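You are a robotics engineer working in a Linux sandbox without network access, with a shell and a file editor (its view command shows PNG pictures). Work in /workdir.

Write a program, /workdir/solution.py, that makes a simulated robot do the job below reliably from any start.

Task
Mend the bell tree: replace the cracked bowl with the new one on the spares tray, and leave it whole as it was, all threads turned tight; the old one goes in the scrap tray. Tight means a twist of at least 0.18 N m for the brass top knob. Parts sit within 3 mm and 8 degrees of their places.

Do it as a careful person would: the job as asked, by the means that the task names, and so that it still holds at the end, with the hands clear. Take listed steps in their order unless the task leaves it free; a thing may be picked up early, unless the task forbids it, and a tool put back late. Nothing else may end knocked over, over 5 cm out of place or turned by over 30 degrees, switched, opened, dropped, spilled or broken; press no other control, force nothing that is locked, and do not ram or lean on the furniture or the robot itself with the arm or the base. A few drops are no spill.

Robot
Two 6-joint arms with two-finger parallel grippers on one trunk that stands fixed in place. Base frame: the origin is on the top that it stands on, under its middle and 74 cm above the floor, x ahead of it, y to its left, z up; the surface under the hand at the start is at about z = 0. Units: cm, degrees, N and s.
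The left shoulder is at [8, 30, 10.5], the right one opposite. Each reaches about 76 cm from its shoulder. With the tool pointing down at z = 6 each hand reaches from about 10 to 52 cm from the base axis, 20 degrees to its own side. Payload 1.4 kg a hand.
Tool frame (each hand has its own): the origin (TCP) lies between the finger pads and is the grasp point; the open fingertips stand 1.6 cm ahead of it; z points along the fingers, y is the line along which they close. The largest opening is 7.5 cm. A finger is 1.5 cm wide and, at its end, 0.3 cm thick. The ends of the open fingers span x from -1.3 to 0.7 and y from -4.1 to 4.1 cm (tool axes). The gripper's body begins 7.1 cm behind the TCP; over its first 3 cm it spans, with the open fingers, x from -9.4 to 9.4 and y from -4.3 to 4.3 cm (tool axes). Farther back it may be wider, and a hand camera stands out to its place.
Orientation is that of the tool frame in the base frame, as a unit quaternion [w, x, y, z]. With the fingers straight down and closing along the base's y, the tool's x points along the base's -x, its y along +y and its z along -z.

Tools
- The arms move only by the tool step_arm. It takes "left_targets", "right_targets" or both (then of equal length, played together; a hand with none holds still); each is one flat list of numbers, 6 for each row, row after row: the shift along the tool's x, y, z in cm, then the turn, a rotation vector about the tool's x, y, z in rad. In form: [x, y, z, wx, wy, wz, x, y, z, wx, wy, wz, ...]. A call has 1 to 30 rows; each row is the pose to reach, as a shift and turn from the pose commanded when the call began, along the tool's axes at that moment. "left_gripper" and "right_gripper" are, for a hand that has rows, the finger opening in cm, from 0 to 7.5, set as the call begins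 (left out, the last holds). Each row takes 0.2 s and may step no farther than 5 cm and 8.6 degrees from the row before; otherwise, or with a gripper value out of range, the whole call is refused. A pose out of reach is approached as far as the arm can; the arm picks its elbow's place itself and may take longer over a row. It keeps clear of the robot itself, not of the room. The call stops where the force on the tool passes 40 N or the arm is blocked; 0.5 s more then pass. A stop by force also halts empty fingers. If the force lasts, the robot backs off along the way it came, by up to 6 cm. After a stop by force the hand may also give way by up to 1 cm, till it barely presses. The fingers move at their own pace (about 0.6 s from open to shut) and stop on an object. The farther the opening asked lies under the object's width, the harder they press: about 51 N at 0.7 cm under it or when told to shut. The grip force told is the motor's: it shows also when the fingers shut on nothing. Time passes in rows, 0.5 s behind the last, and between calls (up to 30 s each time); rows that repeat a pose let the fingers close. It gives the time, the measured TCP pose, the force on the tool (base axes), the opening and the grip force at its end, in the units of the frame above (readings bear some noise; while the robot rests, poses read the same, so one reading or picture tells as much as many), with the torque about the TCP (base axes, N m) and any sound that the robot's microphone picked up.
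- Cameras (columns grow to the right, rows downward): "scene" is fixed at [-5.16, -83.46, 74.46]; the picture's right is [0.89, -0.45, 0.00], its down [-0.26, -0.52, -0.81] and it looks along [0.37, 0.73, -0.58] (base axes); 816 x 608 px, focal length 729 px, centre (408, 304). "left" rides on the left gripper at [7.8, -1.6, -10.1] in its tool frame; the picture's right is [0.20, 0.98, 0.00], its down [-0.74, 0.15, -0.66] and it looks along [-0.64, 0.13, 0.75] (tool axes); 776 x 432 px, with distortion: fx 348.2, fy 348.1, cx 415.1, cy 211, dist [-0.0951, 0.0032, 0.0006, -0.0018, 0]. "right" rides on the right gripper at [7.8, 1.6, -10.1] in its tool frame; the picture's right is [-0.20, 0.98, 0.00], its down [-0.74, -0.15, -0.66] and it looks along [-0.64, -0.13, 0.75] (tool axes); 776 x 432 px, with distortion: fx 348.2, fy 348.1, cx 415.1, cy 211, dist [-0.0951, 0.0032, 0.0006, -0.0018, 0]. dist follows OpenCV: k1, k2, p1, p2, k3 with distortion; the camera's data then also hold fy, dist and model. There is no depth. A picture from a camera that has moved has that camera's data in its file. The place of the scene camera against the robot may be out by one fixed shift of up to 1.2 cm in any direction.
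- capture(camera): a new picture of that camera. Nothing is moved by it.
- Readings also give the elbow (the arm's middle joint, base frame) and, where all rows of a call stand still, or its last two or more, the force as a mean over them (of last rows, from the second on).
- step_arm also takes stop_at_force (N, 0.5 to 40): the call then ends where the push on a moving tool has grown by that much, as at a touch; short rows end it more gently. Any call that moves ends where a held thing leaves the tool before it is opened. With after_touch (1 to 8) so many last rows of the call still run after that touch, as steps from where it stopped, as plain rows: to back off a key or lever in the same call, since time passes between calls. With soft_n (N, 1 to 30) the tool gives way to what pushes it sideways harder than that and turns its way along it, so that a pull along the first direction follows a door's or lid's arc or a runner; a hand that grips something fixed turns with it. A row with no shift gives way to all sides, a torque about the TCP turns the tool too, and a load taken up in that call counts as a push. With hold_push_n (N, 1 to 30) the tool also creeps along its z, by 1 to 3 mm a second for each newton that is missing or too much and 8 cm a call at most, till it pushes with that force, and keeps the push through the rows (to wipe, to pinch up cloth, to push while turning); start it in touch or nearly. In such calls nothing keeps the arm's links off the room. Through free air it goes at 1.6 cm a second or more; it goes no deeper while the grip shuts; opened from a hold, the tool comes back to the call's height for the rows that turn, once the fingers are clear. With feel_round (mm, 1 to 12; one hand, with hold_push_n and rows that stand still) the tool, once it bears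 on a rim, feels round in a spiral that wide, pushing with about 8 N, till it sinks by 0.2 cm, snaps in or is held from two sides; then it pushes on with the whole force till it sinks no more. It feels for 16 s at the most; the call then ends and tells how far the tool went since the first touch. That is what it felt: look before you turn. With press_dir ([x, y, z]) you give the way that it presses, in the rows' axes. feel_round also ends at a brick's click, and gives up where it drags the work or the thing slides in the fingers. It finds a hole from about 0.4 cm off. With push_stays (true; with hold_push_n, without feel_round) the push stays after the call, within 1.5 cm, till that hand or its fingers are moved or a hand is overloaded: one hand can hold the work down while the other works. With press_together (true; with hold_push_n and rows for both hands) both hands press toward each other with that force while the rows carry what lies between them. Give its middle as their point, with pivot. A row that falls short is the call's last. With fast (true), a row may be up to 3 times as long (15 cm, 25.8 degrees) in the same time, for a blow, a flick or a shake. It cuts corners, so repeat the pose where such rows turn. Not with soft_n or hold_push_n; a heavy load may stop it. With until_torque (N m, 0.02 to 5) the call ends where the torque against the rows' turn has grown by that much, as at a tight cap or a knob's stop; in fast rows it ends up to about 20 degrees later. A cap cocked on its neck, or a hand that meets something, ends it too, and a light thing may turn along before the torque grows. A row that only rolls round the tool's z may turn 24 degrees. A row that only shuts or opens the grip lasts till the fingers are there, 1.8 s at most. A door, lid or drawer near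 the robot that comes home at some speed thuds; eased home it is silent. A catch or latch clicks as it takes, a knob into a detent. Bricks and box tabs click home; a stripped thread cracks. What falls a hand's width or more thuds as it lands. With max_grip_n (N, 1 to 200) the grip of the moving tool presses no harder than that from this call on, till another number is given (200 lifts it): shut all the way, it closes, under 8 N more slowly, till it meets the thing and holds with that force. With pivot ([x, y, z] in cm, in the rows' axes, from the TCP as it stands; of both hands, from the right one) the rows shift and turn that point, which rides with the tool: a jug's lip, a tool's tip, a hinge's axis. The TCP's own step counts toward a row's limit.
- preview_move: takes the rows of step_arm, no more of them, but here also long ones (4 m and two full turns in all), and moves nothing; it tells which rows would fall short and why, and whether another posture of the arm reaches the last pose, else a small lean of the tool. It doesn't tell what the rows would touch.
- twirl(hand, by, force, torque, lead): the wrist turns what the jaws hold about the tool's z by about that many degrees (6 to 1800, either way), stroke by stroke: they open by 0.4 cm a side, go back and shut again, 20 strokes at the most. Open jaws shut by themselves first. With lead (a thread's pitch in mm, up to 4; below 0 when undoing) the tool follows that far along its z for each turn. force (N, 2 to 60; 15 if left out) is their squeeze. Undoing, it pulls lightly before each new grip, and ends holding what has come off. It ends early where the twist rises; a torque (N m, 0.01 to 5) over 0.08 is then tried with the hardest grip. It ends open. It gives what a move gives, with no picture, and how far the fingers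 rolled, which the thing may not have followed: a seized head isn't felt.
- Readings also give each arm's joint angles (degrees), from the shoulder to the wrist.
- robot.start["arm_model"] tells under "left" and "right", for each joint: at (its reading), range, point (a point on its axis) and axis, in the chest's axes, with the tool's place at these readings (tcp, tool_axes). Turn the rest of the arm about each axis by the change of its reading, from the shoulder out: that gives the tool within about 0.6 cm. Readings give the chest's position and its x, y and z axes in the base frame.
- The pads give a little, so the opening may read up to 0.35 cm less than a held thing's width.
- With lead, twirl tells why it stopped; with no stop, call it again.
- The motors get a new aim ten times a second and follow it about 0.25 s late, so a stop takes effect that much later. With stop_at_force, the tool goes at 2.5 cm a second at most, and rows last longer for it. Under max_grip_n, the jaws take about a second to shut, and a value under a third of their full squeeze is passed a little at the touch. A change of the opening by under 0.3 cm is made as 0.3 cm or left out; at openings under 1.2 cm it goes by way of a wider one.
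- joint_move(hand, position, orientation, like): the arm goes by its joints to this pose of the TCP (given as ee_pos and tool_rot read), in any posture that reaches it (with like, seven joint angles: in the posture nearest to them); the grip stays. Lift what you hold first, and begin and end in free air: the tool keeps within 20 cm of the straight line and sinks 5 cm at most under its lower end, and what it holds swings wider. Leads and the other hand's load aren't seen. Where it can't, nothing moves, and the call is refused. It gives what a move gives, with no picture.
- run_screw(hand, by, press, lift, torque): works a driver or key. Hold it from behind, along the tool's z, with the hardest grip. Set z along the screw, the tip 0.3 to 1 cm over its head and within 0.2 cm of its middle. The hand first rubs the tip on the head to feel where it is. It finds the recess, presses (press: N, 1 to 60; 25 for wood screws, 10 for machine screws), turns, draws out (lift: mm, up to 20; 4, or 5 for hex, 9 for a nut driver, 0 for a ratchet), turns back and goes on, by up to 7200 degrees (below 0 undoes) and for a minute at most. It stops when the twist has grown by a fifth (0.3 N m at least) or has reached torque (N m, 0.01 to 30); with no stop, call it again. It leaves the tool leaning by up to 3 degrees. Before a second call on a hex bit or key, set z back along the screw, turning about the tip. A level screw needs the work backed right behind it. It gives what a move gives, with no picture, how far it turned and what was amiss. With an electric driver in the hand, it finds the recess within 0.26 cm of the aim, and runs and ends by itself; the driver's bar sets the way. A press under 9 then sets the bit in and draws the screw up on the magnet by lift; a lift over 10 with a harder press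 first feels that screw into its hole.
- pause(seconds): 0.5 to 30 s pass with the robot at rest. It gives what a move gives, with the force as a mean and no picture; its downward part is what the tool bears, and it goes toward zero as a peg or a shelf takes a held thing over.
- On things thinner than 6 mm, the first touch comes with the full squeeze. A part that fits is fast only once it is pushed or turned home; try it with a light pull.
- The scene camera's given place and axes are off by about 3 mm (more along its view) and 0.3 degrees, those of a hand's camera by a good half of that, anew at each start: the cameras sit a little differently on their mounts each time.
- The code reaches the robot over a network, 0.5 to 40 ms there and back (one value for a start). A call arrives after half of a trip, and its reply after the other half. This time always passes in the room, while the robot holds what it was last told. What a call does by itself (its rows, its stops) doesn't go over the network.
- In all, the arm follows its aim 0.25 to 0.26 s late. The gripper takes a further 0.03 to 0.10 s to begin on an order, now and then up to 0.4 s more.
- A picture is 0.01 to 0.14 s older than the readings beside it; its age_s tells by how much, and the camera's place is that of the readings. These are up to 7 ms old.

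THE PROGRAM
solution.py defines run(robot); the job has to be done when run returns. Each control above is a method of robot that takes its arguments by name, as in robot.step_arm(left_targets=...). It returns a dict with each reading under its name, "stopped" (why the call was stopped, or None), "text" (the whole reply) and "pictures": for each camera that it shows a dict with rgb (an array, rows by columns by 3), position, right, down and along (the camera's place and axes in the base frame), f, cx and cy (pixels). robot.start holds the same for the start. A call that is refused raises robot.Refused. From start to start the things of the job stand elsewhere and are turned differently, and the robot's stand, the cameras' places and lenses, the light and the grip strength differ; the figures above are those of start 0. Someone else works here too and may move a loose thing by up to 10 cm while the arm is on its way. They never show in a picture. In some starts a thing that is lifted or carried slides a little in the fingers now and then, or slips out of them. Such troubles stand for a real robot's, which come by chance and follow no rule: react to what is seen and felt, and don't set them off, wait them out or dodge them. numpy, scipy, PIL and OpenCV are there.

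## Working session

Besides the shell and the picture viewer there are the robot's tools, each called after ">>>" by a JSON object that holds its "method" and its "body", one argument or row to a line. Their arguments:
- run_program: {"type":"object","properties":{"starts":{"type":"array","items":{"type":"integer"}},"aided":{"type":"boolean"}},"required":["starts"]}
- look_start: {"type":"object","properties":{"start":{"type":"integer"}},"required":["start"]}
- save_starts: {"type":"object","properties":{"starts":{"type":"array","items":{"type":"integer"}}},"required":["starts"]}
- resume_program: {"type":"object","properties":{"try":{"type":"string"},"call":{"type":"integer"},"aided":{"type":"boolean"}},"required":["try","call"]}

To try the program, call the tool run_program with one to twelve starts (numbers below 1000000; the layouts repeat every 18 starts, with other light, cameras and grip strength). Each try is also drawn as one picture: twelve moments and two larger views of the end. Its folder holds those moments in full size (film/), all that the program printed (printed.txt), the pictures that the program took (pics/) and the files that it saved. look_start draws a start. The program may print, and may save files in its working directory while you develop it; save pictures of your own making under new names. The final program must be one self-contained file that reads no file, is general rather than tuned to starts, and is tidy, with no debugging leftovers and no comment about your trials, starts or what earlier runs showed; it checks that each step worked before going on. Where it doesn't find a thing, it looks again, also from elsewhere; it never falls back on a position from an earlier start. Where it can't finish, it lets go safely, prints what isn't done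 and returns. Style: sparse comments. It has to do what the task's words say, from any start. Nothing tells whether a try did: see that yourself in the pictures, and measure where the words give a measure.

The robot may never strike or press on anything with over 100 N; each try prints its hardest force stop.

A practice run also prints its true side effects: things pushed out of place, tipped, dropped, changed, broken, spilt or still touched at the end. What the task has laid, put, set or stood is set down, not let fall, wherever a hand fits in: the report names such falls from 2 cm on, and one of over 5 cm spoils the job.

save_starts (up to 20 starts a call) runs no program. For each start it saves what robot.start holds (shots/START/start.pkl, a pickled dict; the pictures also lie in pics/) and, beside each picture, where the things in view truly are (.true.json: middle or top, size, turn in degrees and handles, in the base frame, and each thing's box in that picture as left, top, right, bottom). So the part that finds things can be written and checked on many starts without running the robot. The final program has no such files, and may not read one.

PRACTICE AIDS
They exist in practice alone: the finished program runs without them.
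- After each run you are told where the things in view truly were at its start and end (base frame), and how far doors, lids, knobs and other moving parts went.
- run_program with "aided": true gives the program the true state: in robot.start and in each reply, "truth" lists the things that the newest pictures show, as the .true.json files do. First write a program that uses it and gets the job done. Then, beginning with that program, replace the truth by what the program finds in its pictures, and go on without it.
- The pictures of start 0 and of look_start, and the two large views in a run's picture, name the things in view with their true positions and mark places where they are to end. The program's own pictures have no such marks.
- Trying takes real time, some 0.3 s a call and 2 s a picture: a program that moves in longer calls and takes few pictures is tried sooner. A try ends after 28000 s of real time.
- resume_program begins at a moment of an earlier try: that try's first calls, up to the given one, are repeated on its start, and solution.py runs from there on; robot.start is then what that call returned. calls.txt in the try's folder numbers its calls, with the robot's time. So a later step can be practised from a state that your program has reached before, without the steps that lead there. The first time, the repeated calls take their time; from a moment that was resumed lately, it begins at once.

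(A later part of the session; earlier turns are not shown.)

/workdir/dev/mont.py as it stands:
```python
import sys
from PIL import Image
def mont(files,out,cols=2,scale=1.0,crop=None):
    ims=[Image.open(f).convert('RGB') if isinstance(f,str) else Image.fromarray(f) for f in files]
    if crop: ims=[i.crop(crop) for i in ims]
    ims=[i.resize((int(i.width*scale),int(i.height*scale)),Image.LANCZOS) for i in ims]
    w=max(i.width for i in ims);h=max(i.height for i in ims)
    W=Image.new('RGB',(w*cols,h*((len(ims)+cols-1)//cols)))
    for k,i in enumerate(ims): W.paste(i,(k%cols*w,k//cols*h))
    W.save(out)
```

```bash
cd /workdir/dev && cat src/5_job.py
```

```text
GRIP = 30
STRIKE_OUT = [(20, 0), (27, 35), (27, 70), (20, -45), (32, -10), (34, -40), (36, -70), (20, 100), (42, 20)]


def grip_pose(foot, part, yaw):
    return foot + (part.bite + 1.66) * UP - 0.35 * heading(yaw), attitude(yaw, LEAN)


def sure(fit, score=0.5, hue=0.25):
    return fit.score > score and fit.hue > hue


class Lost(Exception):
    """A part is no longer between the fingers."""


class Mender:
    def __init__(self, robot):
        self.robot = robot
        self.left, self.right = Hand(robot, 'left'), Hand(robot, 'right')
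        self.stack, self.loose = make_stack(), []
        self.spares = self.scrap = self.cracked = None
        self.shine = np.zeros(6)

    # Finding things

    def scene(self):
        view = View(self.robot.capture(camera='scene')['pictures']['scene'])
        DEV.shot(None, view)  #DEV
        return view

    def sweep(self, hand, first=()):
        """Pictures of the table, taken one by one as they are asked for."""
        side = np.sign(hand.shoulder[1])
        for point in list(first) + [hand.shoulder + r * heading(side * yaw) for r, yaw in STRIKE_OUT]:
            view = hand.look_at(point)
            if view:
                yield view

    def tree_guesses(self):
        yield spot_tree(self.scene(), self.stack)
        for hand in (self.left, self.right):
            yaw = -55 * np.sign(hand.shoulder[1])
            hand.foot = None
            hand.travel(hand.shoulder + 17 * heading(yaw) + (OVER_TREE + 2) * UP, attitude(yaw, 40))
            yield spot_tree(hand.look(), self.stack)
        yield spot_tree(self.scene(), self.stack)

    def fit_tree(self, hand, height, reach):
        view = hand.look()
        if hand.part:
            view.hide_part(hand.part, *hand.loaded())
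        wide = dict(depths=np.arange(-reach, reach + 0.1), rolls=(-0.06, 0, 0.06)) if reach > 1.5 else dict(sway=0.02)
        fit = locate(view, tree_shape(self.stack, height), hand.foot + height * UP, 'tree', reach, **wide)
        fit.view = view
        DEV.fit('tree', fit)  #DEV
        return fit if sure(fit, 0.55, 0.15) and angle(fit.axis, UP) < 12 else None

    def face_tree(self, hand, yaw, z, lean):
        poses = [(hand.foot + z * UP - back * heading(yaw), attitude(yaw, lean)) for back in (6, 4, 2, 0)]
        hand.travel(*next((pose for pose in poses if hand.fits(*pose)), poses[-1]))

    def find_tree(self, hand):
        for guess in self.tree_guesses():
            if guess is not None:
                hand.foot = guess
                self.face_tree(hand, hand.bearing(guess), OVER_TREE + 1.5, 36)
                fit = self.fit_tree(hand, 15, 4)
                if fit:
                    self.left.foot = self.right.foot = fit.p * FLAT
                    return
        raise Trouble('the bell tree was not found')

    def calibrate(self, hand, poses):
        """Finds the joints' offsets from views of the tree, which must stand upright and in one place in all."""
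        def misfit(x):
            out = [x[:6] / 0.03, (x[6:] - guess) / 1.5]
            for q, p, axis in sights:
                here, turned = hand.chain(q + x[:6])[:2]
                out += [(here + turned @ p - np.r_[x[6:], 15]) / 0.08, (turned @ axis)[:2] / 0.008]
            return np.concatenate(out)

        guess, sights = hand.foot[:2], []
        for turn, back, z, lean in poses:
            yaw = hand.bearing(hand.foot) + turn
            p, R = hand.foot + z * UP - back * heading(yaw), attitude(yaw, lean)
            if not hand.fits(p, R):
                continue
            hand.travel(p, R)
            fit = self.fit_tree(hand, 15, 2 if sights else 4)
            if fit:
                sights.append((hand.q, hand.R.T @ (fit.p - hand.p), hand.R.T @ fit.axis))
                if z < ROD_TOP:
                    self.note_shine(fit.view, fit.p - 15 * fit.axis, fit.axis)
                x = least_squares(misfit, np.r_[hand.offsets, guess], loss='soft_l1').x
                hand.set_offsets(x[:6])
                hand.foot = np.r_[x[6:], 0]
                DEV.log('calib', np.degrees(x[:6]), x[6:], np.sqrt(np.mean(misfit(x)[8:] ** 2)))  #DEV
        if len(sights) < 2:
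            raise Trouble('the %s hand got no clear view of the tree' % hand.side)

    def note_shine(self, view, foot, axis):
        """The cracked bowl is tarnished: darker and greener than the sound ones."""
        shine = np.full(6, np.nan)
        for i, bowl in enumerate(self.stack[1:12:2]):
            P = surface(bowl.shape[0][1:4], foot + bowl.seat * axis, axis)
            out = (P - P.mean(0)) * FLAT
            uv = view.project(P[out @ unit((view.C - foot) * FLAT) > 0.5 * np.linalg.norm(out, axis=1)])
            u, v = np.rint(uv[view.sees(uv)]).astype(int).T
            if len(u) > 40:
                shine[i] = np.log(np.mean(view.rgb[v, u] @ [1.0, 0, -1]).clip(1))
        if np.isfinite(shine).sum() >= 3:
            self.shine += np.nan_to_num(shine - np.nanmedian(shine))
        DEV.log('shine', shine, self.shine)  #DEV

    def find_tray(self, hand, tray, near=None):
        guess = near or spot_tray([self.scene()], tray)
        for view in self.sweep(hand, [guess.p] if guess else []):
            fit = spot_tray([view], tray)
            if fit and fit.score < 0.55:
                fit = spot_tray([v for v in (view, hand.look_at(fit.p)) if v], tray)
            if fit:
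                DEV.log(tray.name, fit)  #DEV
                return fit
        raise Trouble('the %s was not found' % tray.name)

    def free_spots(self, count):
        """Places on the bare table, well apart, where the left hand can lay parts out."""
        hand = self.left
        spots = np.array([hand.shoulder + r * heading(yaw) for r in (25, 33, 41) for yaw in range(-10, 100, 3)])
        spots = spots[np.linalg.norm(spots - hand.foot, axis=1) > 18]
        spots = spots[np.argsort(np.linalg.norm(spots - hand.foot, axis=1) + 1.5 * np.linalg.norm(spots - hand.shoulder, axis=1))]
        disc = grid(np.arange(-7, 8), np.arange(-7, 8))
        cells = spots[:, None] + disc[np.linalg.norm(disc, axis=1) <= 7]
        bare = np.zeros(cells.shape[:2])
        for n, view in enumerate(self.sweep(hand)):
            bare = np.maximum(bare, view.tint_at('table', cells)[0])
            chosen = []
            for spot in spots[(bare > 0.5).mean(1) > 0.97]:
                if all(norm(spot - other) > 7.9 for other in chosen):
                    chosen.append(spot)
            if len(chosen) >= count and n >= 2:
                DEV.log('spots', *chosen)  #DEV
                return chosen[:count]
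        raise Trouble('there is no room on the table for the parts')

    def floor(self, p):
        on_tray = np.abs(spin(-self.spares.yaw) @ (p - self.spares.p))[:2].max() < SPARES_TRAY.half
        return SPARES_TRAY.floor if on_tray else 0.0

    def leads(self, part):
        """Places where the part may lie, the likeliest first."""
        if part.place is not None:
            yield part.place
        near = self.spares.p if part.place is None else part.place
        known = [other.place for other in self.loose if other is not part and other.place is not None]
        size = part.width * max(part.width, part.height)
        for view in self.sweep(self.left, [near]):
            view.hide(np.vstack([surface(piece, self.left.foot, UP, 8) for piece in tree_shape(self.stack, 0)[1:]])[::3], 8)
            found = [p * FLAT for p, area in blobs(view, part.tint, part.height / 2) if 0.25 < area / size < 1.8]
            for p in sorted(found, key=lambda p: norm(p - near)):
                if 10 < norm(p - self.left.shoulder) < 55 and all(norm((p - k) * FLAT) > 2.5 for k in known):
                    known.append(p)
                    yield p

    # Taking and laying

    def table_yaw(self, hand, p, part):
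        """The way to turn the hand so that it fits in and its fingers meet nothing beside the part."""
        def cost(yaw):
            tips = p + grid([-0.7, 0.7], [-part.width / 2 - 0.8, part.width / 2 + 0.8]) @ spin(yaw).T
            rim = np.abs((tips - self.spares.p) @ spin(self.spares.yaw))[:, :2].max(1)
            room = [np.abs(rim - 5.8).min() - 1 if not self.floor(p) else 4.8 - rim.max()]
            for other in self.loose:
                if other is not part and other.place is not None:
                    room.append(np.linalg.norm((tips - other.place) * FLAT, axis=1).min() - other.width / 2 - 1.5)
            return abs(yaw - bearing) / 90 - 3 * np.minimum(room, 0).sum()

        bearing = hand.bearing(p)
        for yaw in sorted(bearing + np.arange(-90, 91, 15), key=cost):
            at, R = grip_pose(p, part, yaw)
            if hand.fits(at - 1.5 * heading(yaw) + UP, R) and hand.fits(at, R):
                return yaw
        return None

    def fit_standing(self, hand, part, p, reach):
        fit = locate(hand.look(), part.shape, p, part.tint, reach, depths=np.arange(-int(reach), reach + 0.1), sway=0.02)
        DEV.fit(part.name, fit)  #DEV
        return fit if sure(fit, 0.55, 0.4) and abs(fit.p[2] - p[2]) < 1.3 else None

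    def grasp(self, hand, part, foot):
        hand.fingers(0, wait=3, max_grip_n=GRIP)
        hand.carry(part, foot - hand.R[:, 1] * (hand.R[:, 1] @ (foot - hand.p)), UP)
        return hand.holds(part)

    def fit_held(self, hand, part):
        """Looks how the part sits between the fingers."""
        if not hand.holds(part):
            raise Lost
        view = hand.look()
        p, axis = hand.loaded()
        fit = locate(view, part.shape, p, part.tint, 0.7, axis, sway=0.06)
        if not sure(fit, 0.68):
            fits = [locate(view, part.shape, p, part.tint, 1.5, rot(tip * hand.R[:, 1]) @ axis, (-1, 0, 1))
                    for tip in (-0.5, -0.25, 0, 0.25, 0.5)]
            fit = max([fit] + fits, key=lambda f: f.score)
        DEV.fit('held', fit)  #DEV
        if sure(fit):
            hand.carry(part, fit.p, fit.axis)
        view.hide_part(part, *hand.loaded())
        return view

    def righted(self, hand, foot, R):
        """The pose near R that holds the load upright with its foot at the given place."""
        tilt = np.cross(R @ hand.load[1], UP)
        if norm(tilt) > 0.03:
            R = next((A for A in (rot(k * tilt) @ R for k in (1, 0.7, 0.4))
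                      if hand.solve(foot + UP - A @ hand.load[0], A) is not None), R)
        return foot - R @ hand.load[0], R

    def set_down(self, hand, part, spot):
        p, R = self.righted(hand, spot, hand.aim[1])
        hand.follow([(p + UP, R), (p + 0.4 * UP, R), (p, R), (p - 0.3 * UP, R)], pace=1.5)
        for _ in range(3):
            if hand.p[2] - hand.aim[0][2] < 0.3:
                hand.shift(-0.3 * UP)
        if not hand.holds(part):
            raise Lost
        part.place = hand.loaded()[0]
        hand.move(hand.p, grip=part.width + 1.4, wait=3)
        hand.shift(3.5 * UP, pace=1.5)

    def lay_out(self, part, spot):
        hand = self.left
        hand.travel(*grip_pose(spot + 4 * UP, part, hand.bearing(spot)))
        self.fit_held(hand, part)
        self.set_down(hand, part, spot)
        if not self.fit_standing(hand, part, part.place, 1.5):
            raise Lost

    def find(self, part):
        """Brings the open left hand over the part, and gives its place and the yaw to take it at."""
        hand = self.left
        for p in self.leads(part):
            for _ in range(3):
                p = p * FLAT + self.floor(p) * UP
                yaw = self.table_yaw(hand, p, part)
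                if yaw is None:
                    break
                hand.travel(*grip_pose(p + 3.5 * UP - 1.5 * heading(yaw), part, yaw), grip=7.5)
                fit = self.fit_standing(hand, part, p, 3)
                if not fit:
                    break
                part.place = fit.p
                if norm((fit.p - p) * FLAT) < 1.2:
                    return fit.p, yaw
                p = fit.p
        raise Trouble('%s was not found within reach' % part.name)

    def pick_up(self, part):
        hand = self.left
        for _ in range(5):
            p, yaw = self.find(part)
            hand.follow([grip_pose(p + 3 * UP, part, yaw), grip_pose(p + 0.6 * UP, part, yaw)], pace=1.5,
                        grip=part.width + (1.0 if self.floor(p) else 1.8))
            fit = self.fit_standing(hand, part, p, 0.9)
            if fit:
                hand.settle(*grip_pose(fit.p, part, yaw), tries=2)
                if self.grasp(hand, part, fit.p) and hand.shift(3.5 * UP, pace=1.5) and hand.holds(part):
                    return
                hand.fingers(part.width + 1.8, wait=2)
            hand.move(*grip_pose(p + 4 * UP, part, yaw))
        raise Trouble('%s could not be picked up' % part.name)

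    # At the tree

    def work_yaw(self, hand):
        """The left hand works about square to the right one, so that their cameras complement each other."""
        yaw = hand.bearing(hand.foot)
        if hand is self.right:
            return yaw
        return float(np.clip(self.right.bearing(hand.foot) - 115, yaw, yaw + 15))

    def watch(self):
        hand = self.right
        yaw = hand.bearing(hand.foot)
        for back, lean in ((15, 45), (13, 40), (12, 32)):
            p, R = hand.foot + 18 * UP - back * heading(yaw), attitude(yaw, lean)
            if hand.fits(p, R):
                return hand.travel(p, R, grip=7.5)
        raise Trouble('the right hand finds no place to watch from')

    def approach(self, hand, yaw):
        """Comes up to the tree, makes sure of where it stands, and gives the fit of its rod's tip."""
        for _ in range(3):
            self.face_tree(hand, yaw, OVER_TREE - 0.5, LEAN)
            fit = self.fit_tree(hand, ROD_TOP, 1.2) or self.fit_tree(hand, ROD_TOP, 4)
            if fit:
                if norm(fit.p * FLAT - hand.foot) > 0.8:
                    hand.foot = fit.p * FLAT
                return fit
            self.find_tree(hand)
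        raise Trouble('the tree does not look as it should')

    def reach_for(self, hand, part, yaw):
        """Brings the open fingers round a part on the rod, and gives the place of its foot."""
        for _ in range(3):
            foot = self.approach(hand, yaw).p * FLAT
            over = grip_pose(foot + (ROD_TOP + 2) * UP, part, yaw)
            hand.follow([over, grip_pose(foot + (part.seat + 0.3) * UP, part, yaw)], pace=2.5, grip=part.width + 2.6)
            fit = self.fit_tree(hand, part.seat, 1.2)
            if fit:
                hand.settle(*grip_pose(fit.p, part, yaw), tries=2)
                return fit.p
            hand.move(*over)
        raise Trouble('%s is not to be seen on the tree' % part.name)

    def take_off(self, hand, part):
        yaw = self.work_yaw(hand)
        for _ in range(5):
            foot = self.reach_for(hand, part, yaw)
            if self.grasp(hand, part, foot):
                hand.move(*grip_pose(foot * FLAT + (ROD_TOP + 1.2) * UP, part, yaw), pace=0.9)
                if hand.holds(part):
                    return
                hand.fingers(part.width + 2.6)
                if not self.seated(part):
                    raise Lost
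            hand.fingers(part.width + 2.6, wait=2)
        raise Trouble('%s does not come off' % part.name)

    def side_view(self, height):
        """The tree as the watching right hand sees it."""
        hand = self.right
        for _ in range(3):
            fit = self.fit_tree(hand, height, 1.2) or self.fit_tree(hand, height, 4)
            if fit:
                return fit
            self.find_tree(self.left)
            self.watch()
        raise Trouble('the right hand has lost sight of the tree')

    def seated(self, part):
        tree = self.side_view(part.seat)
        fit = locate(tree.view, part.shape, tree.p, part.tint, 0.3, tree.axis, sway=0.05)
        DEV.fit('seated', fit)  #DEV
        return sure(fit, 0.45) and abs((fit.p - tree.p) @ unit(np.cross(tree.view.R[0], tree.p - tree.view.C))) < 0.35

    def sight_rod(self, view, tip):
        top = self.stack[-1]
        rod = raised(rod_shape(max(top.seat + top.height, ROD_TOP - 4)), -ROD_TOP)
        return refine(view, rod, tip.p, tip.axis, 0.1, 0.002, (2, 1.4, 1, 0.7))

    def sight_hole(self, part, tips):
        """Updates the rod's tips and the left hand's load from both cameras, each trusted across its line of sight."""
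        left = self.left
        near, far = self.fit_held(left, part), self.right.look()
        foot, axis = left.loaded()
        tips[0] = self.sight_rod(near, tips[0])
        over = tips[1].p - tips[0].p
        hide_fingers(far, left.p + over, left.R, left.gap, [np.sign((far.C - left.p) @ left.R[:, 1])])
        fit = locate(far, part.shape, foot + over, part.tint, 0.6, axis, sway=0.06)
        far.hide_part(part, fit.p, fit.axis)
        tips[1] = self.sight_rod(far, tips[1])
        DEV.fit('far', fit)  #DEV
        sights = [(near, foot, axis, tips[0], 7)] + [(far, fit.p, fit.axis, tips[1], 50)] * int(fit.score > 0.45)
        weight, offsets, tilts = np.zeros((3, 3)), np.zeros(3), np.zeros(3)
        for view, p, a, tip, doubt in sights:
            along = unit(tip.p - view.C)
            W = np.linalg.inv(np.eye(3) + doubt ** 2 * np.outer(along, along) + 9 * np.outer(UP, UP))
            weight += W
            offsets += W @ (p + part.hole * a - tip.p)
            tilts += W @ (a - tip.axis)
        offset, axis = np.linalg.solve(weight, offsets), unit(UP + np.linalg.solve(weight, tilts) * FLAT)
        DEV.log('hole', offset, np.degrees(axis[:2]), 'each', *[p + part.hole * a - t.p for _, p, a, t, _ in sights], 'tips', tips[0].p, tips[0].score, tips[1].p, tips[1].score, 'TRUE', DEV.true(part.kind)[-3:])  #DEV
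        left.carry(part, tips[0].p + offset - part.hole * axis, axis)

    def line_up(self, part, tips):
        """Brings the part's bore just over the rod, and gives the rod's tip."""
        hand = self.left

        def hole():
            return hand.load[0] + part.hole * hand.load[1]

        height = part.hole + 0.45
        for _ in range(7):
            self.sight_hole(part, tips)
            offset = hand.p + hand.R @ hole() - tips[0].p
            if offset[2] < 0.7 and norm(offset * FLAT) < 0.06 and angle(hand.R @ hand.load[1], UP) < 4:
                break
            if norm(offset * FLAT) < 0.5:
                height = 0.35
            R = self.righted(hand, tips[0].p, hand.aim[1])[1]
            hand.settle(tips[0].p + height * UP - R @ hand.aim[1].T @ hand.R @ hole(), R, within=0.06, pace=0.6)
        return tips[0].p

    def lower(self, hand, by, pace):
        """Lowers the load along the rod, stirring it if it catches; tells how far it stayed short."""
        goal, R = hand.aim[0] - by * UP, hand.aim[1]
        bottom = hand.p[2] - by
        hand.move(goal, pace=pace)
        for radius in (0.15, 0.3, 0.45):
            if hand.p[2] - bottom < 0.45:
                break
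            DEV.log('stir', radius, hand.p[2] - bottom)  #DEV
            hand.follow([(goal + radius * heading(a), R) for a in range(0, 450, 45)] + [(goal, R)])
        return hand.p[2] - bottom

    def thread(self, part, seat):
        """Slides the held part down the rod till its foot is at the height seat."""
        hand = self.left
        for _ in range(5):
            tips = [self.approach(hand, self.work_yaw(hand)), self.side_view(ROD_TOP)]
            hand.move(*self.righted(hand, tips[0].p + 0.8 * UP, hand.aim[1]), pace=2)
            tip = self.line_up(part, tips)

            def over_seat():
                return (hand.loaded()[0] - tip)[2] + ROD_TOP - seat

            entry = over_seat() - max(ROD_TOP - 0.9 - part.hole - seat, -0.2)
            if self.lower(hand, entry, 0.25) < 0.45 and over_seat() > 0.1:
                self.lower(hand, over_seat() + 0.1, 0.7)
            DEV.log('over seat', over_seat())  #DEV
            if not hand.holds(part):
                raise Lost
            if over_seat() < 0.4:
                return hand.loaded()[0]
        raise Trouble('%s does not go on the rod' % part.name)

    def put_on(self, part):
        hand = self.left
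        for _ in range(5):
            self.pick_up(part)
            try:
                self.thread(part, part.seat)
                hand.move(hand.p - hand.trim, grip=part.width + 1.8, wait=3)
            except Lost:
                part.place = hand.p * FLAT
                hand.fingers(part.width + 1.8, wait=2)
            hand.move(hand.aim[0] * FLAT + max(hand.aim[0][2], hand.headroom(hand.p) - 1) * UP)
            self.stack.append(part)
            if self.seated(part):
                return self.loose.remove(part)
            self.stack.pop()
        raise Trouble('%s does not stay on the tree' % part.name)

    # The knob

    def knob_range(self, knob):
        hand = self.left
        yaw, foot = hand.bearing(hand.foot), hand.foot + (knob.seat + 0.6) * UP
        return [yaw + side * next((a for a in range(60, 10, -5) if hand.fits(*grip_pose(foot, knob, yaw + side * a))), 10)
                for side in (-1, 1)]

    def swing(self, knob, foot, start, end, step=7.5):
        return [grip_pose(foot, knob, yaw) for yaw in np.linspace(start, end, int(abs(end - start) / step) + 2)]

    def regrip(self, knob, foot, start, end):
        return self.left.follow([self.left.aim] + self.swing(knob, foot, start, end, 20), swing=24, grip=4.2)

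    def comes_away(self, z):
        """With the hand pulling on the knob: whether it has left the height z."""
        hand = self.left
        if hand.p[2] - z < 0.25:
            return False
        hand.shift(0.5 * UP, pace=0.3)
        DEV.log('rise', hand.p[2] - z)  #DEV
        return hand.p[2] - z > 0.65

    def unscrew(self, knob):
        """Ends with the knob in the left hand, clear of the rod."""
        hand = self.left
        low, high = self.knob_range(knob)
        turns, foot = 0, None
        for _ in range(70):
            if foot is None:
                foot = self.reach_for(hand, knob, (low + high) / 2)
                hand.trim = np.zeros(3)
                self.regrip(knob, foot, (low + high) / 2, low)
            at, z = foot + min(0.1 * turns, 0.6) * UP, hand.p[2]
            pull = [grip_pose(at + 0.7 * UP, knob, high)] * 2 * int(turns > 4.2)
            done = hand.follow([hand.aim] + self.swing(knob, at, low, high, 13) + pull, swing=24, grip=0,
                               max_grip_n=GRIP if 0 < turns < 8 else 200)
            DEV.log('undo', turns, hand.p[2] - z, DEV.true('knob', 'stand'))  #DEV
            if not (done and abs(hand.gap - 2.5) < 0.3):
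                hand.fingers(5, wait=2)
                foot = None
            elif pull and self.comes_away(z):
                hand.carry(knob, at + (hand.p[2] - z) * UP, UP)
                hand.follow(self.swing(knob, at + 1.2 * UP, high, (low + high) / 2))
                return
            else:
                turns += (high - low) / 360
                self.regrip(knob, foot + min(0.1 * turns, 0.6) * UP, high, low)
        raise Trouble('the knob does not come off')

    def twist(self):
        """The torque against screwing down, from the motors and from how far the wrist trails."""
        hand = self.left
        return (hand.torque[2] + 0.2 * np.degrees(rotvec(hand.R @ hand.aim[1].T)[2])) / 2

    def tighten(self, knob, foot, start, end, idle):
        """Turns in small steps with the hardest grip; tells whether the knob is tight, and the yaw reached."""
        hand = self.left
        hand.fingers(0, wait=2, max_grip_n=200)
        hard = 0
        for yaw in np.arange(start - 3, end, -3):
            if not hand.move(*grip_pose(foot, knob, yaw)):
                break
            DEV.log('tighten', yaw, self.twist() - idle, DEV.true('knob', 'stand'))  #DEV
            hard += max(self.twist() - idle - 0.2, 0)
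            if hard > 0.3:
                return True, yaw
        return False, yaw

    def screw_down(self, knob, foot):
        """Starts with the knob held on the rod's end; False if it does not take the thread."""
        hand = self.left
        low, high = self.knob_range(knob)
        middle = (low + high) / 2
        hand.move(hand.p - hand.trim, grip=4.2, wait=3)
        hand.trim = np.zeros(3)
        yaw, turns, twists = self.work_yaw(hand), 0, []
        while turns < 10:
            at = foot - min(0.1 * turns, 0.55) * UP
            self.regrip(knob, at, yaw, high)
            hand.fingers(0, wait=1, max_grip_n=GRIP)
            done = hand.follow(self.swing(knob, at - 0.15 * (turns < 1.5) * UP, high, low)[1:], until_torque=0.14)
            yaw = middle + course(spin(-middle) @ hand.R[:, 2])
            turns += max(high - yaw, 30) / 360
            DEV.log('do', turns, done, self.twist(), hand.p[2], DEV.true('knob', 'stand'))  #DEV
            idle = np.median(twists) if twists else 0.15
            if done and self.twist() < idle + 0.12:
                twists.append(self.twist())
                continue
            self.regrip(knob, at, yaw, middle + 25)
            tight, yaw = self.tighten(knob, at, middle + 25, middle - 20, idle)
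            if tight:
                return True
        return False

    def put_knob_on(self, knob):
        hand = self.left
        for _ in range(4):
            if not hand.holds(knob):
                self.pick_up(knob)
            try:
                foot = self.thread(knob, knob.seat + 0.6)
            except Lost:
                knob.place = hand.p * FLAT
                continue
            tight = self.screw_down(knob, foot)
            hand.move(hand.p, hand.R)
            hand.fingers(5, wait=4)
            hand.move(*grip_pose(hand.foot + (ROD_TOP + 2.5) * UP, knob, hand.bearing(hand.foot)))
            self.stack.append(knob)
            if tight and self.seated(knob):
                return
            self.unscrew(knob)
            self.stack.pop()
        raise Trouble('the knob does not screw down')

    # The job

    def survey(self):
        self.left.anchor()
        self.right.anchor()
        self.find_tree(self.left)
        self.calibrate(self.left, [(0, 2, 25.5, 34), (40, 2, 25, 40), (-45, 2, 25, 42), (-45, 11, 14, 35), (-15, 10, 16, 25)])
        self.spares = self.find_tray(self.left, SPARES_TRAY)
        self.spots = self.free_spots(6)
        self.calibrate(self.right, [(0, 14, 19, 42), (-35, 12, 15, 30), (0, 4, 25, 35)])
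        self.scrap = self.find_tray(self.right, SCRAP_TRAY)
        self.watch()
        self.cracked = self.stack[1 + 2 * int(self.shine.argmin())]

    def strip(self, part):
        try:
            try:
                if part.kind == 'knob':
                    self.unscrew(part)
                else:
                    self.take_off(self.left, part)
            finally:
                self.loose.append(self.stack.pop())
            self.lay_out(part, self.spots.pop())
        except Lost:
            part.place = self.left.p * FLAT
            self.find(part)

    def scrap_cracked(self):
        hand, part = self.right, self.cracked
        self.take_off(hand, part)
        self.stack.pop()
        self.loose.append(make_stack()[len(self.stack)])
        self.loose[-1].name = 'the new bowl'
        for _ in range(4):
            spot = self.scrap.p + SCRAP_TRAY.floor * UP
            yaw = self.table_yaw(hand, spot, part)
            if yaw is None:
                break
            hand.travel(*grip_pose(spot + 4 * UP - 1.5 * heading(yaw), part, yaw))
            fit = fit_tray([self.fit_held(hand, part)], SCRAP_TRAY, self.scrap.p, 1)
            DEV.log('scrap', fit)  #DEV
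            if fit.score > 0.25 and norm(fit.p - self.scrap.p) < 1.5:
                self.set_down(hand, part, spot)
                return self.watch()
            self.scrap = self.find_tray(hand, SCRAP_TRAY, self.scrap)
        raise Trouble('the scrap tray is out of reach')

    def steps(self):
        if not self.cracked:  #DEV
            yield 'looking the job over', self.survey  #DEV
        #FINAL yield 'looking the job over', self.survey
        while self.cracked in self.stack[:-1]:
            yield 'taking off ' + self.stack[-1].name, self.strip, self.stack[-1]
        if self.cracked in self.stack:
            yield 'scrapping the cracked bowl', self.scrap_cracked
        for part in self.loose[::-1]:
            yield 'putting on ' + part.name, self.put_knob_on if part.kind == 'knob' else self.put_on, part

    def withdraw(self):
        for hand in (self.left, self.right):
            hand.travel(hand.shoulder + [27, 0, 18], attitude(0, 20), grip=7.5)


def run(robot):
    robot = DEV.wrap(robot)  #DEV
    job = DEV.resume(robot) or Mender(robot)  #DEV
    #FINAL job = Mender(robot)
    for name, step, *args in job.steps():
        DEV.step(name, job)  #DEV
        try:
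            step(*args)
        except (Trouble, Lost, robot.Refused) as trouble:
            DEV.log(traceback.format_exc())  #DEV
            print('Not done: %s, and all that follows (%s).' % (name, trouble))
            break
    else:
        print('The bell tree is mended.')
    DEV.step('end')  #DEV
    job.withdraw()
```

```bash
cd /workdir/dev && cat src/z_dev.py 2>/dev/null || cat z_dev.py; cat lib2.py; cat build.sh ed.py
```

```text
import pickle, time, os, copy, traceback
np.set_printoptions(precision=2, suppress=True, linewidth=200, legacy='1.25')
class Dev:
    def __init__(self):
        self.budget = 150; self.shots = []; self.f = None; self.truth = []; self.tag = ''; self.calls = 0; self.t = 0; self.t0 = time.time()
    def wrap(self, robot):
        dev = self
        class W:
            def __getattr__(s, name):
                f = getattr(robot, name)
                if name in ('start', 'Refused'): return f
                def g(**k):
                    dev.calls += 1
                    try: r = f(**k)
                    except robot.Refused as e:
                        dev.log('REFUSED', name, e); raise
                    if r.get('truth'): dev.truth = [t for t in r['truth'] if 'centre' in t and 'size' in t]
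                    if dev.t == 0: dev.t_step = r.get('time_s', 0)
                    dev.t = r.get('time_s', dev.t)
                    if dev.t - dev.t_step > dev.budget * (1.7 if 'knob' in dev.tag else 1) or os.path.exists('/workdir/dev/STOP'): raise SystemError('budget ' + dev.tag)
                    if name == 'preview_move': dev.log('    preview', r['text'][:300].replace('\n', ' | '))
                    return r
                return g
            def __reduce__(s): return (int, ())
        return W()
    def log(self, *a):
        if self.f is None: self.f = open('log.txt', 'a')
        a = [round(float(x), 2) if isinstance(x, (float, np.floating)) else x for x in a]
        print('[%d %.0f %ds]' % (self.calls, self.t, time.time() - self.t0), *a, file=self.f, flush=True)
    def shot(self, hand, view):
        n = len(self.shots); view.n = n
        self.shots.append(dict(n=n, tag=self.tag, side=hand.side if hand else 'scene', C=view.C, R=view.R, f=view.f, c=view.c, dist=view.dist, truth=self.truth, call=self.calls,
                               **(dict(p=hand.p, Rt=hand.R, gap=hand.gap, q=hand.q, foot=hand.foot) if hand else {})))
        self.log('  shot', n, hand.side if hand else 'scene', self.tag); self.dump()
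    def moved(self, h, aim, reply):
        extra = [l for l in reply['text'].split('\n') if not l.startswith(('time_s', 'left_', 'right_', 'chest', 'left joints allow', 'right joints allow'))]
        self.log('    mv', h.side[0], aim[0], 'err', h.p - aim[0], np.degrees(rotvec(h.R @ aim[1].T)).round(1), 'F', np.array(reply[h.side + '_contact_force']), 'Tz', h.torque[2], 'gap', h.gap, h.squeeze, *extra)
    def fit(self, what, f):
        self.log('  fit', what, f.p, np.degrees(f.axis[:2]).round(1), 'score', f.score, 'hue', getattr(f, 'hue', -1), 'sup', f.support)
    def true(self, *names):
        return [(t['name'][:7], t['size'][1], t['centre'], t['yaw'], t['tilt']) for t in self.truth if any(n in t['name'] for n in names) and not (t['name'] == 'bowl' and t['size'][1] > 5)]
    def step(self, tag, job=None):
        self.tag = tag; self.log('==', tag, self.true('stand', 'knob', 'bowl', 'spacer', 'collar', 'tray'))
        self.t_step = self.t
        if job is not None:
            self.module(); pickle.dump(job, open('ck%d.pkl' % self.calls, 'wb'))
    def module(self):
        import sys, types
        if __name__ not in sys.modules:
            m = types.ModuleType(__name__); m.__dict__.update(globals()); sys.modules[__name__] = m
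    def resume(self, robot):
        if robot.start.get('time_s', 1) == 0: return None
        self.module(); job = pickle.load(open(open('/workdir/dev/RESUME').read().strip(), 'rb'))
        job.robot = job.left.robot = job.right.robot = robot
        self.t_step = 1e9
        return job
    def dump(self):
        pickle.dump(self.shots, open('shots.pkl', 'wb'))
DEV = Dev()
import glob,os,json,time,sys
sys.path.insert(0,'/workdir/dev')
for f in sorted(glob.glob('/workdir/dev/src/[1-7]*.py')): exec(compile(open(f).read(),f,'exec'))
exec(open('/workdir/dev/z_dev.py').read()); exec(open('/workdir/dev/load.py').read())
from mont import mont
def draw(view, pieces, p, axis, box=None, k=4, pad=25):
    Q,n=outline(view,pieces,p,axis)
    uv=view.project(Q if len(Q) else p[None])
    if box is None:
        box=(max(0,int(uv[:,0].min()-pad)),max(0,int(uv[:,1].min()-pad)),min(view.w,int(uv[:,0].max()+pad)),min(view.h,int(uv[:,1].max()+pad)))
    im=cv2.resize(view.rgb[box[1]:box[3],box[0]:box[2]],None,fx=k,fy=k,interpolation=cv2.INTER_CUBIC)
    for u in uv:
        cv2.circle(im,tuple(np.rint(((u-box[:2])+0.5)*k-0.5).astype(int)),1,(0,255,255),-1)
    return im
def truth0(s):
    T={}
    for f in glob.glob(f'/workdir/shots/{s}/pics/*.true.json'):
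        for t in json.load(open(f))['things']:
            if 'centre' in t and not (t['name']=='bowl' and t['centre'][2]>2): T[t['name']]=(np.array(t['centre'])*FLAT,t.get('yaw'))
    return T
cd /workdir/dev; cat src/[1-7]*.py z_dev.py $1 > ../solution.py
def sub(f,a,b,n=1):
    s=open('/workdir/dev/src/'+f).read()
    assert s.count(a)>=1,('missing',a)
    assert n==0 or s.count(a)==n,('count',s.count(a),a)
    open('/workdir/dev/src/'+f,'w').write(s.replace(a,b))
def redef(f,name,new):
    """replace method/function `name` by the text new"""
    import re
    s=open('/workdir/dev/src/'+f).read()
    m=re.search(r'^( *)def %s\('%name,s,re.M);ind=len(m.group(1))
    e=re.search(r'^ {0,%d}\S'%ind,s[m.end():][s[m.end():].index('\n'):],re.M)
    end=len(s) if not e else m.end()+s[m.end():].index('\n')+e.start()
    body=s[m.start():end];trail=body[len(body.rstrip('\n')):]
    open('/workdir/dev/src/'+f,'w').write(s[:m.start()]+(new.strip('\n')+trail if new.strip() else '')+s[end:])
```

```bash
cd /workdir/runs/008_start0 && ls && grep -v -e preview -e ' mv ' log.txt | cut -c1-260 | head -150
```

```text
calls.txt
ck0.pkl
ck132.pkl
ck148.pkl
ck49.pkl
film
film.png
log.txt
pics
printed.txt
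shots.pkl
solution.py
[0 0 0s] == looking the job over []
[3 2 1s]   shot 0 scene looking the job over
[6 5 5s]   shot 1 left looking the job over
[6 5 5s]   fit tree [20.9   8.15 16.17] [-0.9  2.7] score 0.77 hue 0.9 sup 133.44
[9 6 7s]   shot 2 left looking the job over
[9 6 7s]   fit tree [20.85  8.24 15.86] [-0.1  2.1] score 0.79 hue 0.92 sup 114.29
[9 6 7s] calib [ 0.21  0.83  0.73  0.24  0.82 -0.56] [20.97  8.67] 0.08
[12 9 10s]   shot 3 left looking the job over
[12 9 10s]   fit tree [20.6   8.31 15.17] [0.4 1.9] score 0.8 hue 0.87 sup 95.96
[12 9 10s] calib [ 0.08 -1.19  1.84  1.71  0.35 -2.13] [20.19  9.82] 0.97
[15 12 13s]   shot 4 left looking the job over
[15 12 13s]   fit tree [20.14 10.04 14.75] [-1.6 -2.1] score 0.74 hue 0.85 sup 77.64
[15 12 13s] calib [-0.09 -1.12  1.51  2.19 -0.8  -2.07] [19.73  9.75] 1.56
[18 16 16s]   shot 5 left looking the job over
[18 16 16s]   fit tree [19.13  9.69 14.76] [-0.8  0.5] score 0.77 hue 0.67 sup 273.1
[18 16 16s] shine [4.28 4.23 4.2  3.26 4.11 4.15] [ 0.1   0.05  0.02 -0.92 -0.06 -0.02]
[18 16 16s] calib [-0.06 -0.43  0.92  2.49 -1.17 -1.54] [19.55  9.53] 1.85
[21 19 19s]   shot 6 left looking the job over
[21 19 20s]   fit tree [19.51  9.44 14.88] [0.5 0.6] score 0.78 hue 0.69 sup 286.12
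[21 19 20s] shine [4.26 4.29 4.26 3.24 4.08 4.02] [ 0.19  0.17  0.11 -1.85 -0.15 -0.17]
[21 19 20s] calib [-0.13 -0.25  0.73  2.57 -1.04 -1.51] [19.63  9.53] 1.69
[22 19 21s]   shot 7 scene looking the job over
[25 24 24s]   shot 8 left looking the job over
[25 24 24s] spares tray namespace(p=array([24.63, 25.58,  0.  ]), yaw=81.8, score=0.791014150781586)
[28 24 25s]   shot 9 left looking the job over
[31 26 27s]   shot 10 left looking the job over
[34 28 29s]   shot 11 left looking the job over
[34 28 29s] spots [29.9 37.3  0. ] [25.69 45.38  0.  ] [38.97 31.14  0.  ] [18.87 51.42  0.  ] [10.33 54.61  0.  ] [37.55 39.64  0.  ] [33.98 47.48  0.  ] [46.37 22.87  0.  ] [46.97 31.42  0.  ] [18.35 60.59  0.  ] [45.77 39.91  0.  ] [10.01 62.74  0.  ] [ 1.4
[37 32 32s]   shot 12 right looking the job over
[37 32 33s]   fit tree [21.27  9.07 13.94] [2.  1.8] score 0.76 hue 0.78 sup 193.63
[37 32 33s] shine [4.46 4.46 4.34 3.48 4.25 4.29] [ 0.33  0.31  0.13 -2.68 -0.22 -0.19]
[37 32 33s] calib [ 0.2  -1.21  0.49 -1.39  0.75 -0.89] [21.53  9.32] 0.3
[40 35 35s]   shot 13 right looking the job over
[40 35 35s]   fit tree [21.86  9.22 15.35] [1.2 0.2] score 0.78 hue 0.69 sup 269.97
[40 35 36s] shine [4.41 4.41 4.39 3.55 4.23 4.29] [ 0.4   0.38  0.18 -3.47 -0.33 -0.24]
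[40 35 36s] calib [ 0.38  0.48 -0.09 -2.64  1.27 -0.65] [21.97 10.07] 0.54
[43 38 38s]   shot 14 right looking the job over
[43 38 38s]   fit tree [22.31  9.93 14.91] [0.7 1. ] score 0.77 hue 0.89 sup 118.68
[43 38 38s] calib [ 0.48 -0.04  0.47 -2.91  1.5  -0.01] [22.06  9.88] 1.12
[44 38 39s]   shot 15 scene looking the job over
[47 41 41s]   shot 16 right looking the job over
[47 41 41s] scrap tray namespace(p=array([ 29.38, -18.69,   0.  ]), yaw=77.8, score=0.901250972656682)
[49 43 43s] == taking off the knob [('bell tr', 12.4, [20.7, 9.8, 10.1], -85.0, 0), ('bowl', 4.8, [26.0, 25.8, 1.5], 83.0, 0), ('bowl', 4.4, [20.7, 9.8, 14.6], -85.0, 0), ('wooden ', 1.5, [20.7, 9.8, 16.6], -85.0, 0), ('bowl', 4.0, [20.7, 9.8, 17.0], -85.0, 0)
[65 47 47s]   shot 17 left taking off the knob
[65 47 47s]   fit tree [19.82  9.58 20.12] [1.8 0.3] score 0.8 hue 0.9 sup 110.69
[67 49 49s]   shot 18 left taking off the knob
[67 49 49s]   fit tree [19.79  9.67 18.96] [0.9 0.5] score 0.77 hue 0.91 sup 162.61
[70 54 63s] undo 0 -0.01 [('bell tr', 12.4, [20.7, 9.8, 10.1], -85.0, 0), ('brass t', 2.5, [20.7, 9.8, 20.2], -4.0, 0)]
[72 59 80s] undo 0.22 -0.06 [('bell tr', 12.4, [20.7, 9.8, 10.1], -85.0, 0), ('brass t', 2.5, [20.7, 9.8, 20.2], 76.0, 0)]
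[74 64 98s] undo 0.44 -0.0 [('bell tr', 12.4, [20.7, 9.8, 10.1], -85.0, 0), ('brass t', 2.5, [20.7, 9.8, 20.2], 150.0, 0)]
[76 70 118s] undo 0.67 0.02 [('bell tr', 12.4, [20.7, 9.8, 10.1], -85.0, 0), ('brass t', 2.5, [20.7, 9.8, 20.2], -135.0, 0)]
[78 75 134s] undo 0.89 -0.01 [('bell tr', 12.4, [20.7, 9.8, 10.1], -85.0, 0), ('brass t', 2.5, [20.7, 9.8, 20.3], -56.0, 0)]
[80 80 150s] undo 1.11 0.03 [('bell tr', 12.4, [20.7, 9.8, 10.1], -85.0, 0), ('brass t', 2.5, [20.7, 9.8, 20.3], 24.0, 0)]
[82 86 165s] undo 1.33 -0.04 [('bell tr', 12.4, [20.7, 9.8, 10.1], -85.0, 0), ('brass t', 2.5, [20.7, 9.8, 20.3], 105.0, 0)]
[84 91 183s] undo 1.56 -0.07 [('bell tr', 12.4, [20.7, 9.8, 10.1], -85.0, 0), ('brass t', 2.5, [20.7, 9.8, 20.3], -176.0, 0)]
[86 96 204s] undo 1.78 -0.0 [('bell tr', 12.4, [20.7, 9.8, 10.1], -85.0, 0), ('brass t', 2.5, [20.7, 9.8, 20.4], -102.0, 0)]
[88 102 221s] undo 2.0 0.03 [('bell tr', 12.4, [20.7, 9.8, 10.1], -85.0, 0), ('brass t', 2.5, [20.7, 9.8, 20.4], -24.0, 0)]
[90 107 236s] undo 2.22 -0.0 [('bell tr', 12.4, [20.7, 9.8, 10.1], -85.0, 0), ('brass t', 2.5, [20.7, 9.8, 20.4], 55.0, 0)]
[92 112 250s] undo 2.44 0.03 [('bell tr', 12.4, [20.7, 9.8, 10.1], -85.0, 0), ('brass t', 2.5, [20.7, 9.8, 20.4], 135.0, 0)]
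[94 117 265s] undo 2.67 0.05 [('bell tr', 12.4, [20.7, 9.8, 10.1], -85.0, 0), ('brass t', 2.5, [20.7, 9.8, 20.4], -144.0, 0)]
[96 122 281s] undo 2.89 0.12 [('bell tr', 12.4, [20.7, 9.8, 10.1], -85.0, 0), ('brass t', 2.5, [20.7, 9.8, 20.5], -67.0, 0)]
[98 128 297s] undo 3.11 0.02 [('bell tr', 12.4, [20.7, 9.8, 10.1], -85.0, 0), ('brass t', 2.5, [20.7, 9.8, 20.5], 12.0, 0)]
[100 133 310s] undo 3.33 -0.02 [('bell tr', 12.4, [20.7, 9.8, 10.1], -85.0, 0), ('brass t', 2.5, [20.7, 9.8, 20.5], 91.0, 0)]
[102 138 325s] undo 3.56 0.0 [('bell tr', 12.4, [20.7, 9.8, 10.1], -85.0, 0), ('brass t', 2.5, [20.7, 9.8, 20.5], 171.0, 0)]
[104 143 341s] undo 3.78 0.0 [('bell tr', 12.4, [20.7, 9.8, 10.1], -85.0, 0), ('brass t', 2.5, [20.7, 9.8, 20.6], -108.0, 0)]
[106 148 356s] undo 4.0 0.05 [('bell tr', 12.4, [20.7, 9.8, 10.1], -85.0, 0), ('brass t', 2.5, [20.7, 9.8, 20.6], -30.0, 0)]
[108 154 374s] undo 4.22 0.04 [('bell tr', 12.4, [20.7, 9.8, 10.1], -85.0, 0), ('brass t', 2.5, [20.7, 9.8, 20.6], 48.0, 0)]
[110 160 390s] undo 4.44 0.05 [('bell tr', 12.4, [20.7, 9.8, 10.1], -85.0, 0), ('brass t', 2.5, [20.7, 9.8, 20.6], 128.0, 0)]
[112 166 408s] undo 4.67 0.06 [('bell tr', 12.4, [20.7, 9.8, 10.1], -85.0, 0), ('brass t', 2.5, [20.7, 9.8, 20.6], -151.0, 0)]
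[114 171 428s] undo 4.89 0.13 [('bell tr', 12.4, [20.7, 9.8, 10.1], -85.0, 0), ('brass t', 2.5, [20.7, 9.8, 20.7], -70.0, 0)]
[116 177 445s] undo 5.11 0.07 [('bell tr', 12.4, [20.7, 9.8, 10.1], -85.0, 0), ('brass t', 2.5, [20.7, 9.8, 20.7], 6.0, 0)]
[118 182 461s] undo 5.33 0.06 [('bell tr', 12.4, [20.7, 9.8, 10.1], -85.0, 0), ('brass t', 2.5, [20.7, 9.8, 20.7], 85.0, 0)]
[120 188 478s] undo 5.56 0.07 [('bell tr', 12.4, [20.7, 9.8, 10.1], -85.0, 0), ('brass t', 2.5, [20.7, 9.8, 20.7], 164.0, 0)]
[122 193 493s] undo 5.78 0.05 [('bell tr', 12.4, [20.7, 9.8, 10.1], -85.0, 0), ('brass t', 2.5, [20.7, 9.8, 20.8], -114.0, 0)]
[124 199 512s] undo 6.0 0.47 [('bell tr', 12.4, [20.7, 9.8, 10.1], -85.0, 0), ('brass t', 2.5, [20.7, 9.8, 21.3], -34.0, 1)]
[125 200 514s] rise 1.0
[128 206 521s]   shot 19 left taking off the knob
[128 206 522s]   fit held [37.61 39.83  4.2 ] [-2.2 -1.1] score 0.75 hue 0.94 sup 35.83
[132 210 526s]   shot 20 left taking off the knob
[132 210 526s]   fit the knob [37.53 39.83 -0.05] [0.2 0. ] score 0.71 hue 0.97 sup 43.37
[132 210 526s] == taking off the collar [('bell tr', 12.4, [20.7, 9.8, 10.1], -85.0, 0), ('bowl', 4.8, [26.0, 25.8, 1.5], 83.0, 0), ('bowl', 4.4, [20.7, 9.8, 14.6], -85.0, 0), ('wooden ', 1.5, [20.7, 9.8, 16.6], -85.0, 0), ('bowl', 4.0, [20.7, 9.8, 17.0], -85.
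[135 214 529s]   shot 21 left taking off the collar
[135 214 529s]   fit tree [19.79  9.42 20.06] [1.  0.4] score 0.77 hue 0.79 sup 124.69
[137 216 533s]   shot 22 left taking off the collar
[137 216 533s]   fit tree [19.7   9.61 18.02] [0.5 0.7] score 0.78 hue 0.75 sup 151.65
[144 227 559s]   shot 23 left taking off the collar
[144 227 559s]   fit held [10.27 54.19  3.85] [0.3 0.6] score 0.84 hue 1.0 sup 25.28
[148 231 565s]   shot 24 left taking off the collar
[148 231 565s]   fit the collar [10.84 57.23  2.1 ] [ 0.3 -0.1] score 0.85 hue 1.0 sup 37.7
[148 231 565s] == taking off bowl 6 [('bell tr', 12.4, [20.7, 9.8, 10.1], -85.0, 0), ('bowl', 4.8, [26.0, 25.8, 1.5], 83.0, 0), ('bowl', 4.4, [20.7, 9.8, 14.6], -86.0, 0), ('wooden ', 1.5, [20.7, 9.8, 16.6], -86.0, 0), ('bowl', 4.0, [12.2, 57.2, 0.9], 37.0, 0)
[151 236 568s]   shot 25 left taking off bowl 6
[151 236 568s]   fit tree [19.7   9.52 20.14] [0.6 0.7] score 0.63 hue 0.62 sup 82.92
[153 238 570s]   shot 26 left taking off bowl 6
[153 238 570s]   fit tree [19.69  9.63 16.23] [0.4 1. ] score 0.6 hue 0.54 sup 107.9
[159 246 577s]   shot 27 left taking off bowl 6
[159 246 578s]   fit tree [19.69  9.51 20.09] [0.2 1. ] score 0.61 hue 0.61 sup 77.54
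[161 248 579s]   shot 28 left taking off bowl 6
[161 248 579s]   fit tree [19.67  9.64 16.21] [0.  1.2] score 0.61 hue 0.56 sup 115.65
[168 256 590s]   shot 29 left taking off bowl 6
[168 256 590s]   fit tree [19.67  9.52 20.13] [0.5 0.7] score 0.63 hue 0.61 sup 82.39
[170 258 592s]   shot 30 left taking off bowl 6
[170 258 592s]   fit tree [19.74  9.62 16.15] [0.3 0.9] score 0.62 hue 0.57 sup 115.7
[178 267 603s]   shot 31 left taking off bowl 6
[178 267 603s]   fit tree [19.73  9.51 20.09] [0.6 0.7] score 0.62 hue 0.61 sup 80.44
[180 269 605s]   shot 32 left taking off bowl 6
[180 269 605s]   fit tree [19.67  9.57 16.18] [0.3 0.9] score 0.62 hue 0.57 sup 116.46
[188 278 615s]   shot 33 left taking off bowl 6
[188 278 615s]   fit tree [19.72  9.51 20.12] [0.5 0.8] score 0.62 hue 0.61 sup 81.13
[190 280 617s]   shot 34 left taking off bowl 6
[190 280 617s]   fit tree [19.68  9.66 16.24] [0.1 1.1] score 0.61 hue 0.56 sup 115.19
[195 287 628s] Traceback (most recent call last):
  File "solution.py", line 1286, in run
    step(*args)
    ~~~~^^^^^^^
  File "solution.py", line 1235, in strip
    self.take_off(self.left, part)
    ~~~~~~~~~~~~~^^^^^^^^^^^^^^^^^
  File "solution.py", line 982, in take_off
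    raise Trouble('%s does not come off' % part.name)
<run_path>.Trouble: bowl 6 does not come off

[195 287 628s] == end [('bell tr', 12.4, [20.7, 9.8, 10.1], -85.0, 0), ('bowl', 4.8, [26.0, 25.8, 1.5], 83.0, 0), ('bowl', 4.4, [20.7, 9.8, 14.6], -86.0, 0), ('wooden ', 1.5, [20.8, 9.8, 16.6], -89.0, 0), ('bowl', 4.0, [12.2, 57.2, 0.9], 37.0, 0), ('red col', 
```

```bash
cd /workdir/dev && cat load.py mont.py
```

```text
import glob, pickle
from PIL import Image
def load(run):
    S=pickle.load(open(f'/workdir/runs/{run}/shots.pkl','rb'))
    fs=sorted((f for f in glob.glob(f'/workdir/runs/{run}/pics/*.png')),key=lambda f:int(f.split('/')[-1].split('_')[0]))
    fs=fs[len(fs)-len(S):]
    for s,f in zip(S,fs):
        assert s['side'] in f; s['file']=f
    return S
def rgb(s): return np.array(Image.open(s['file']).convert('RGB'))
def view_of(s):
    v=View(dict(rgb=rgb(s),position=s['C'],right=s['R'][0],down=s['R'][1],along=s['R'][2],f=s['f'][0],fy=s['f'][1],cx=s['c'][0],cy=s['c'][1],dist=s['dist']))
    if s['side']!='scene': hide_fingers(v,s['p'],s['Rt'],s['gap'])
    v.n=s['n']
    return v
def crop(s,P,half=60,k=3):
    v=view_of(s);uv=v.project(P)
    M=np.array([[-k,0,half*k+k*uv[0]],[0,-k,half*k+k*uv[1]]],float)
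    return cv2.warpAffine(v.rgb,M,(int(2*half*k),int(2*half*k)),flags=cv2.INTER_CUBIC)
import sys
from PIL import Image
def mont(files,out,cols=2,scale=1.0,crop=None):
    ims=[Image.open(f).convert('RGB') if isinstance(f,str) else Image.fromarray(f) for f in files]
    if crop: ims=[i.crop(crop) for i in ims]
    ims=[i.resize((int(i.width*scale),int(i.height*scale)),Image.LANCZOS) for i in ims]
    w=max(i.width for i in ims);h=max(i.height for i in ims)
    W=Image.new('RGB',(w*cols,h*((len(ims)+cols-1)//cols)))
    for k,i in enumerate(ims): W.paste(i,(k%cols*w,k//cols*h))
    W.save(out)
```

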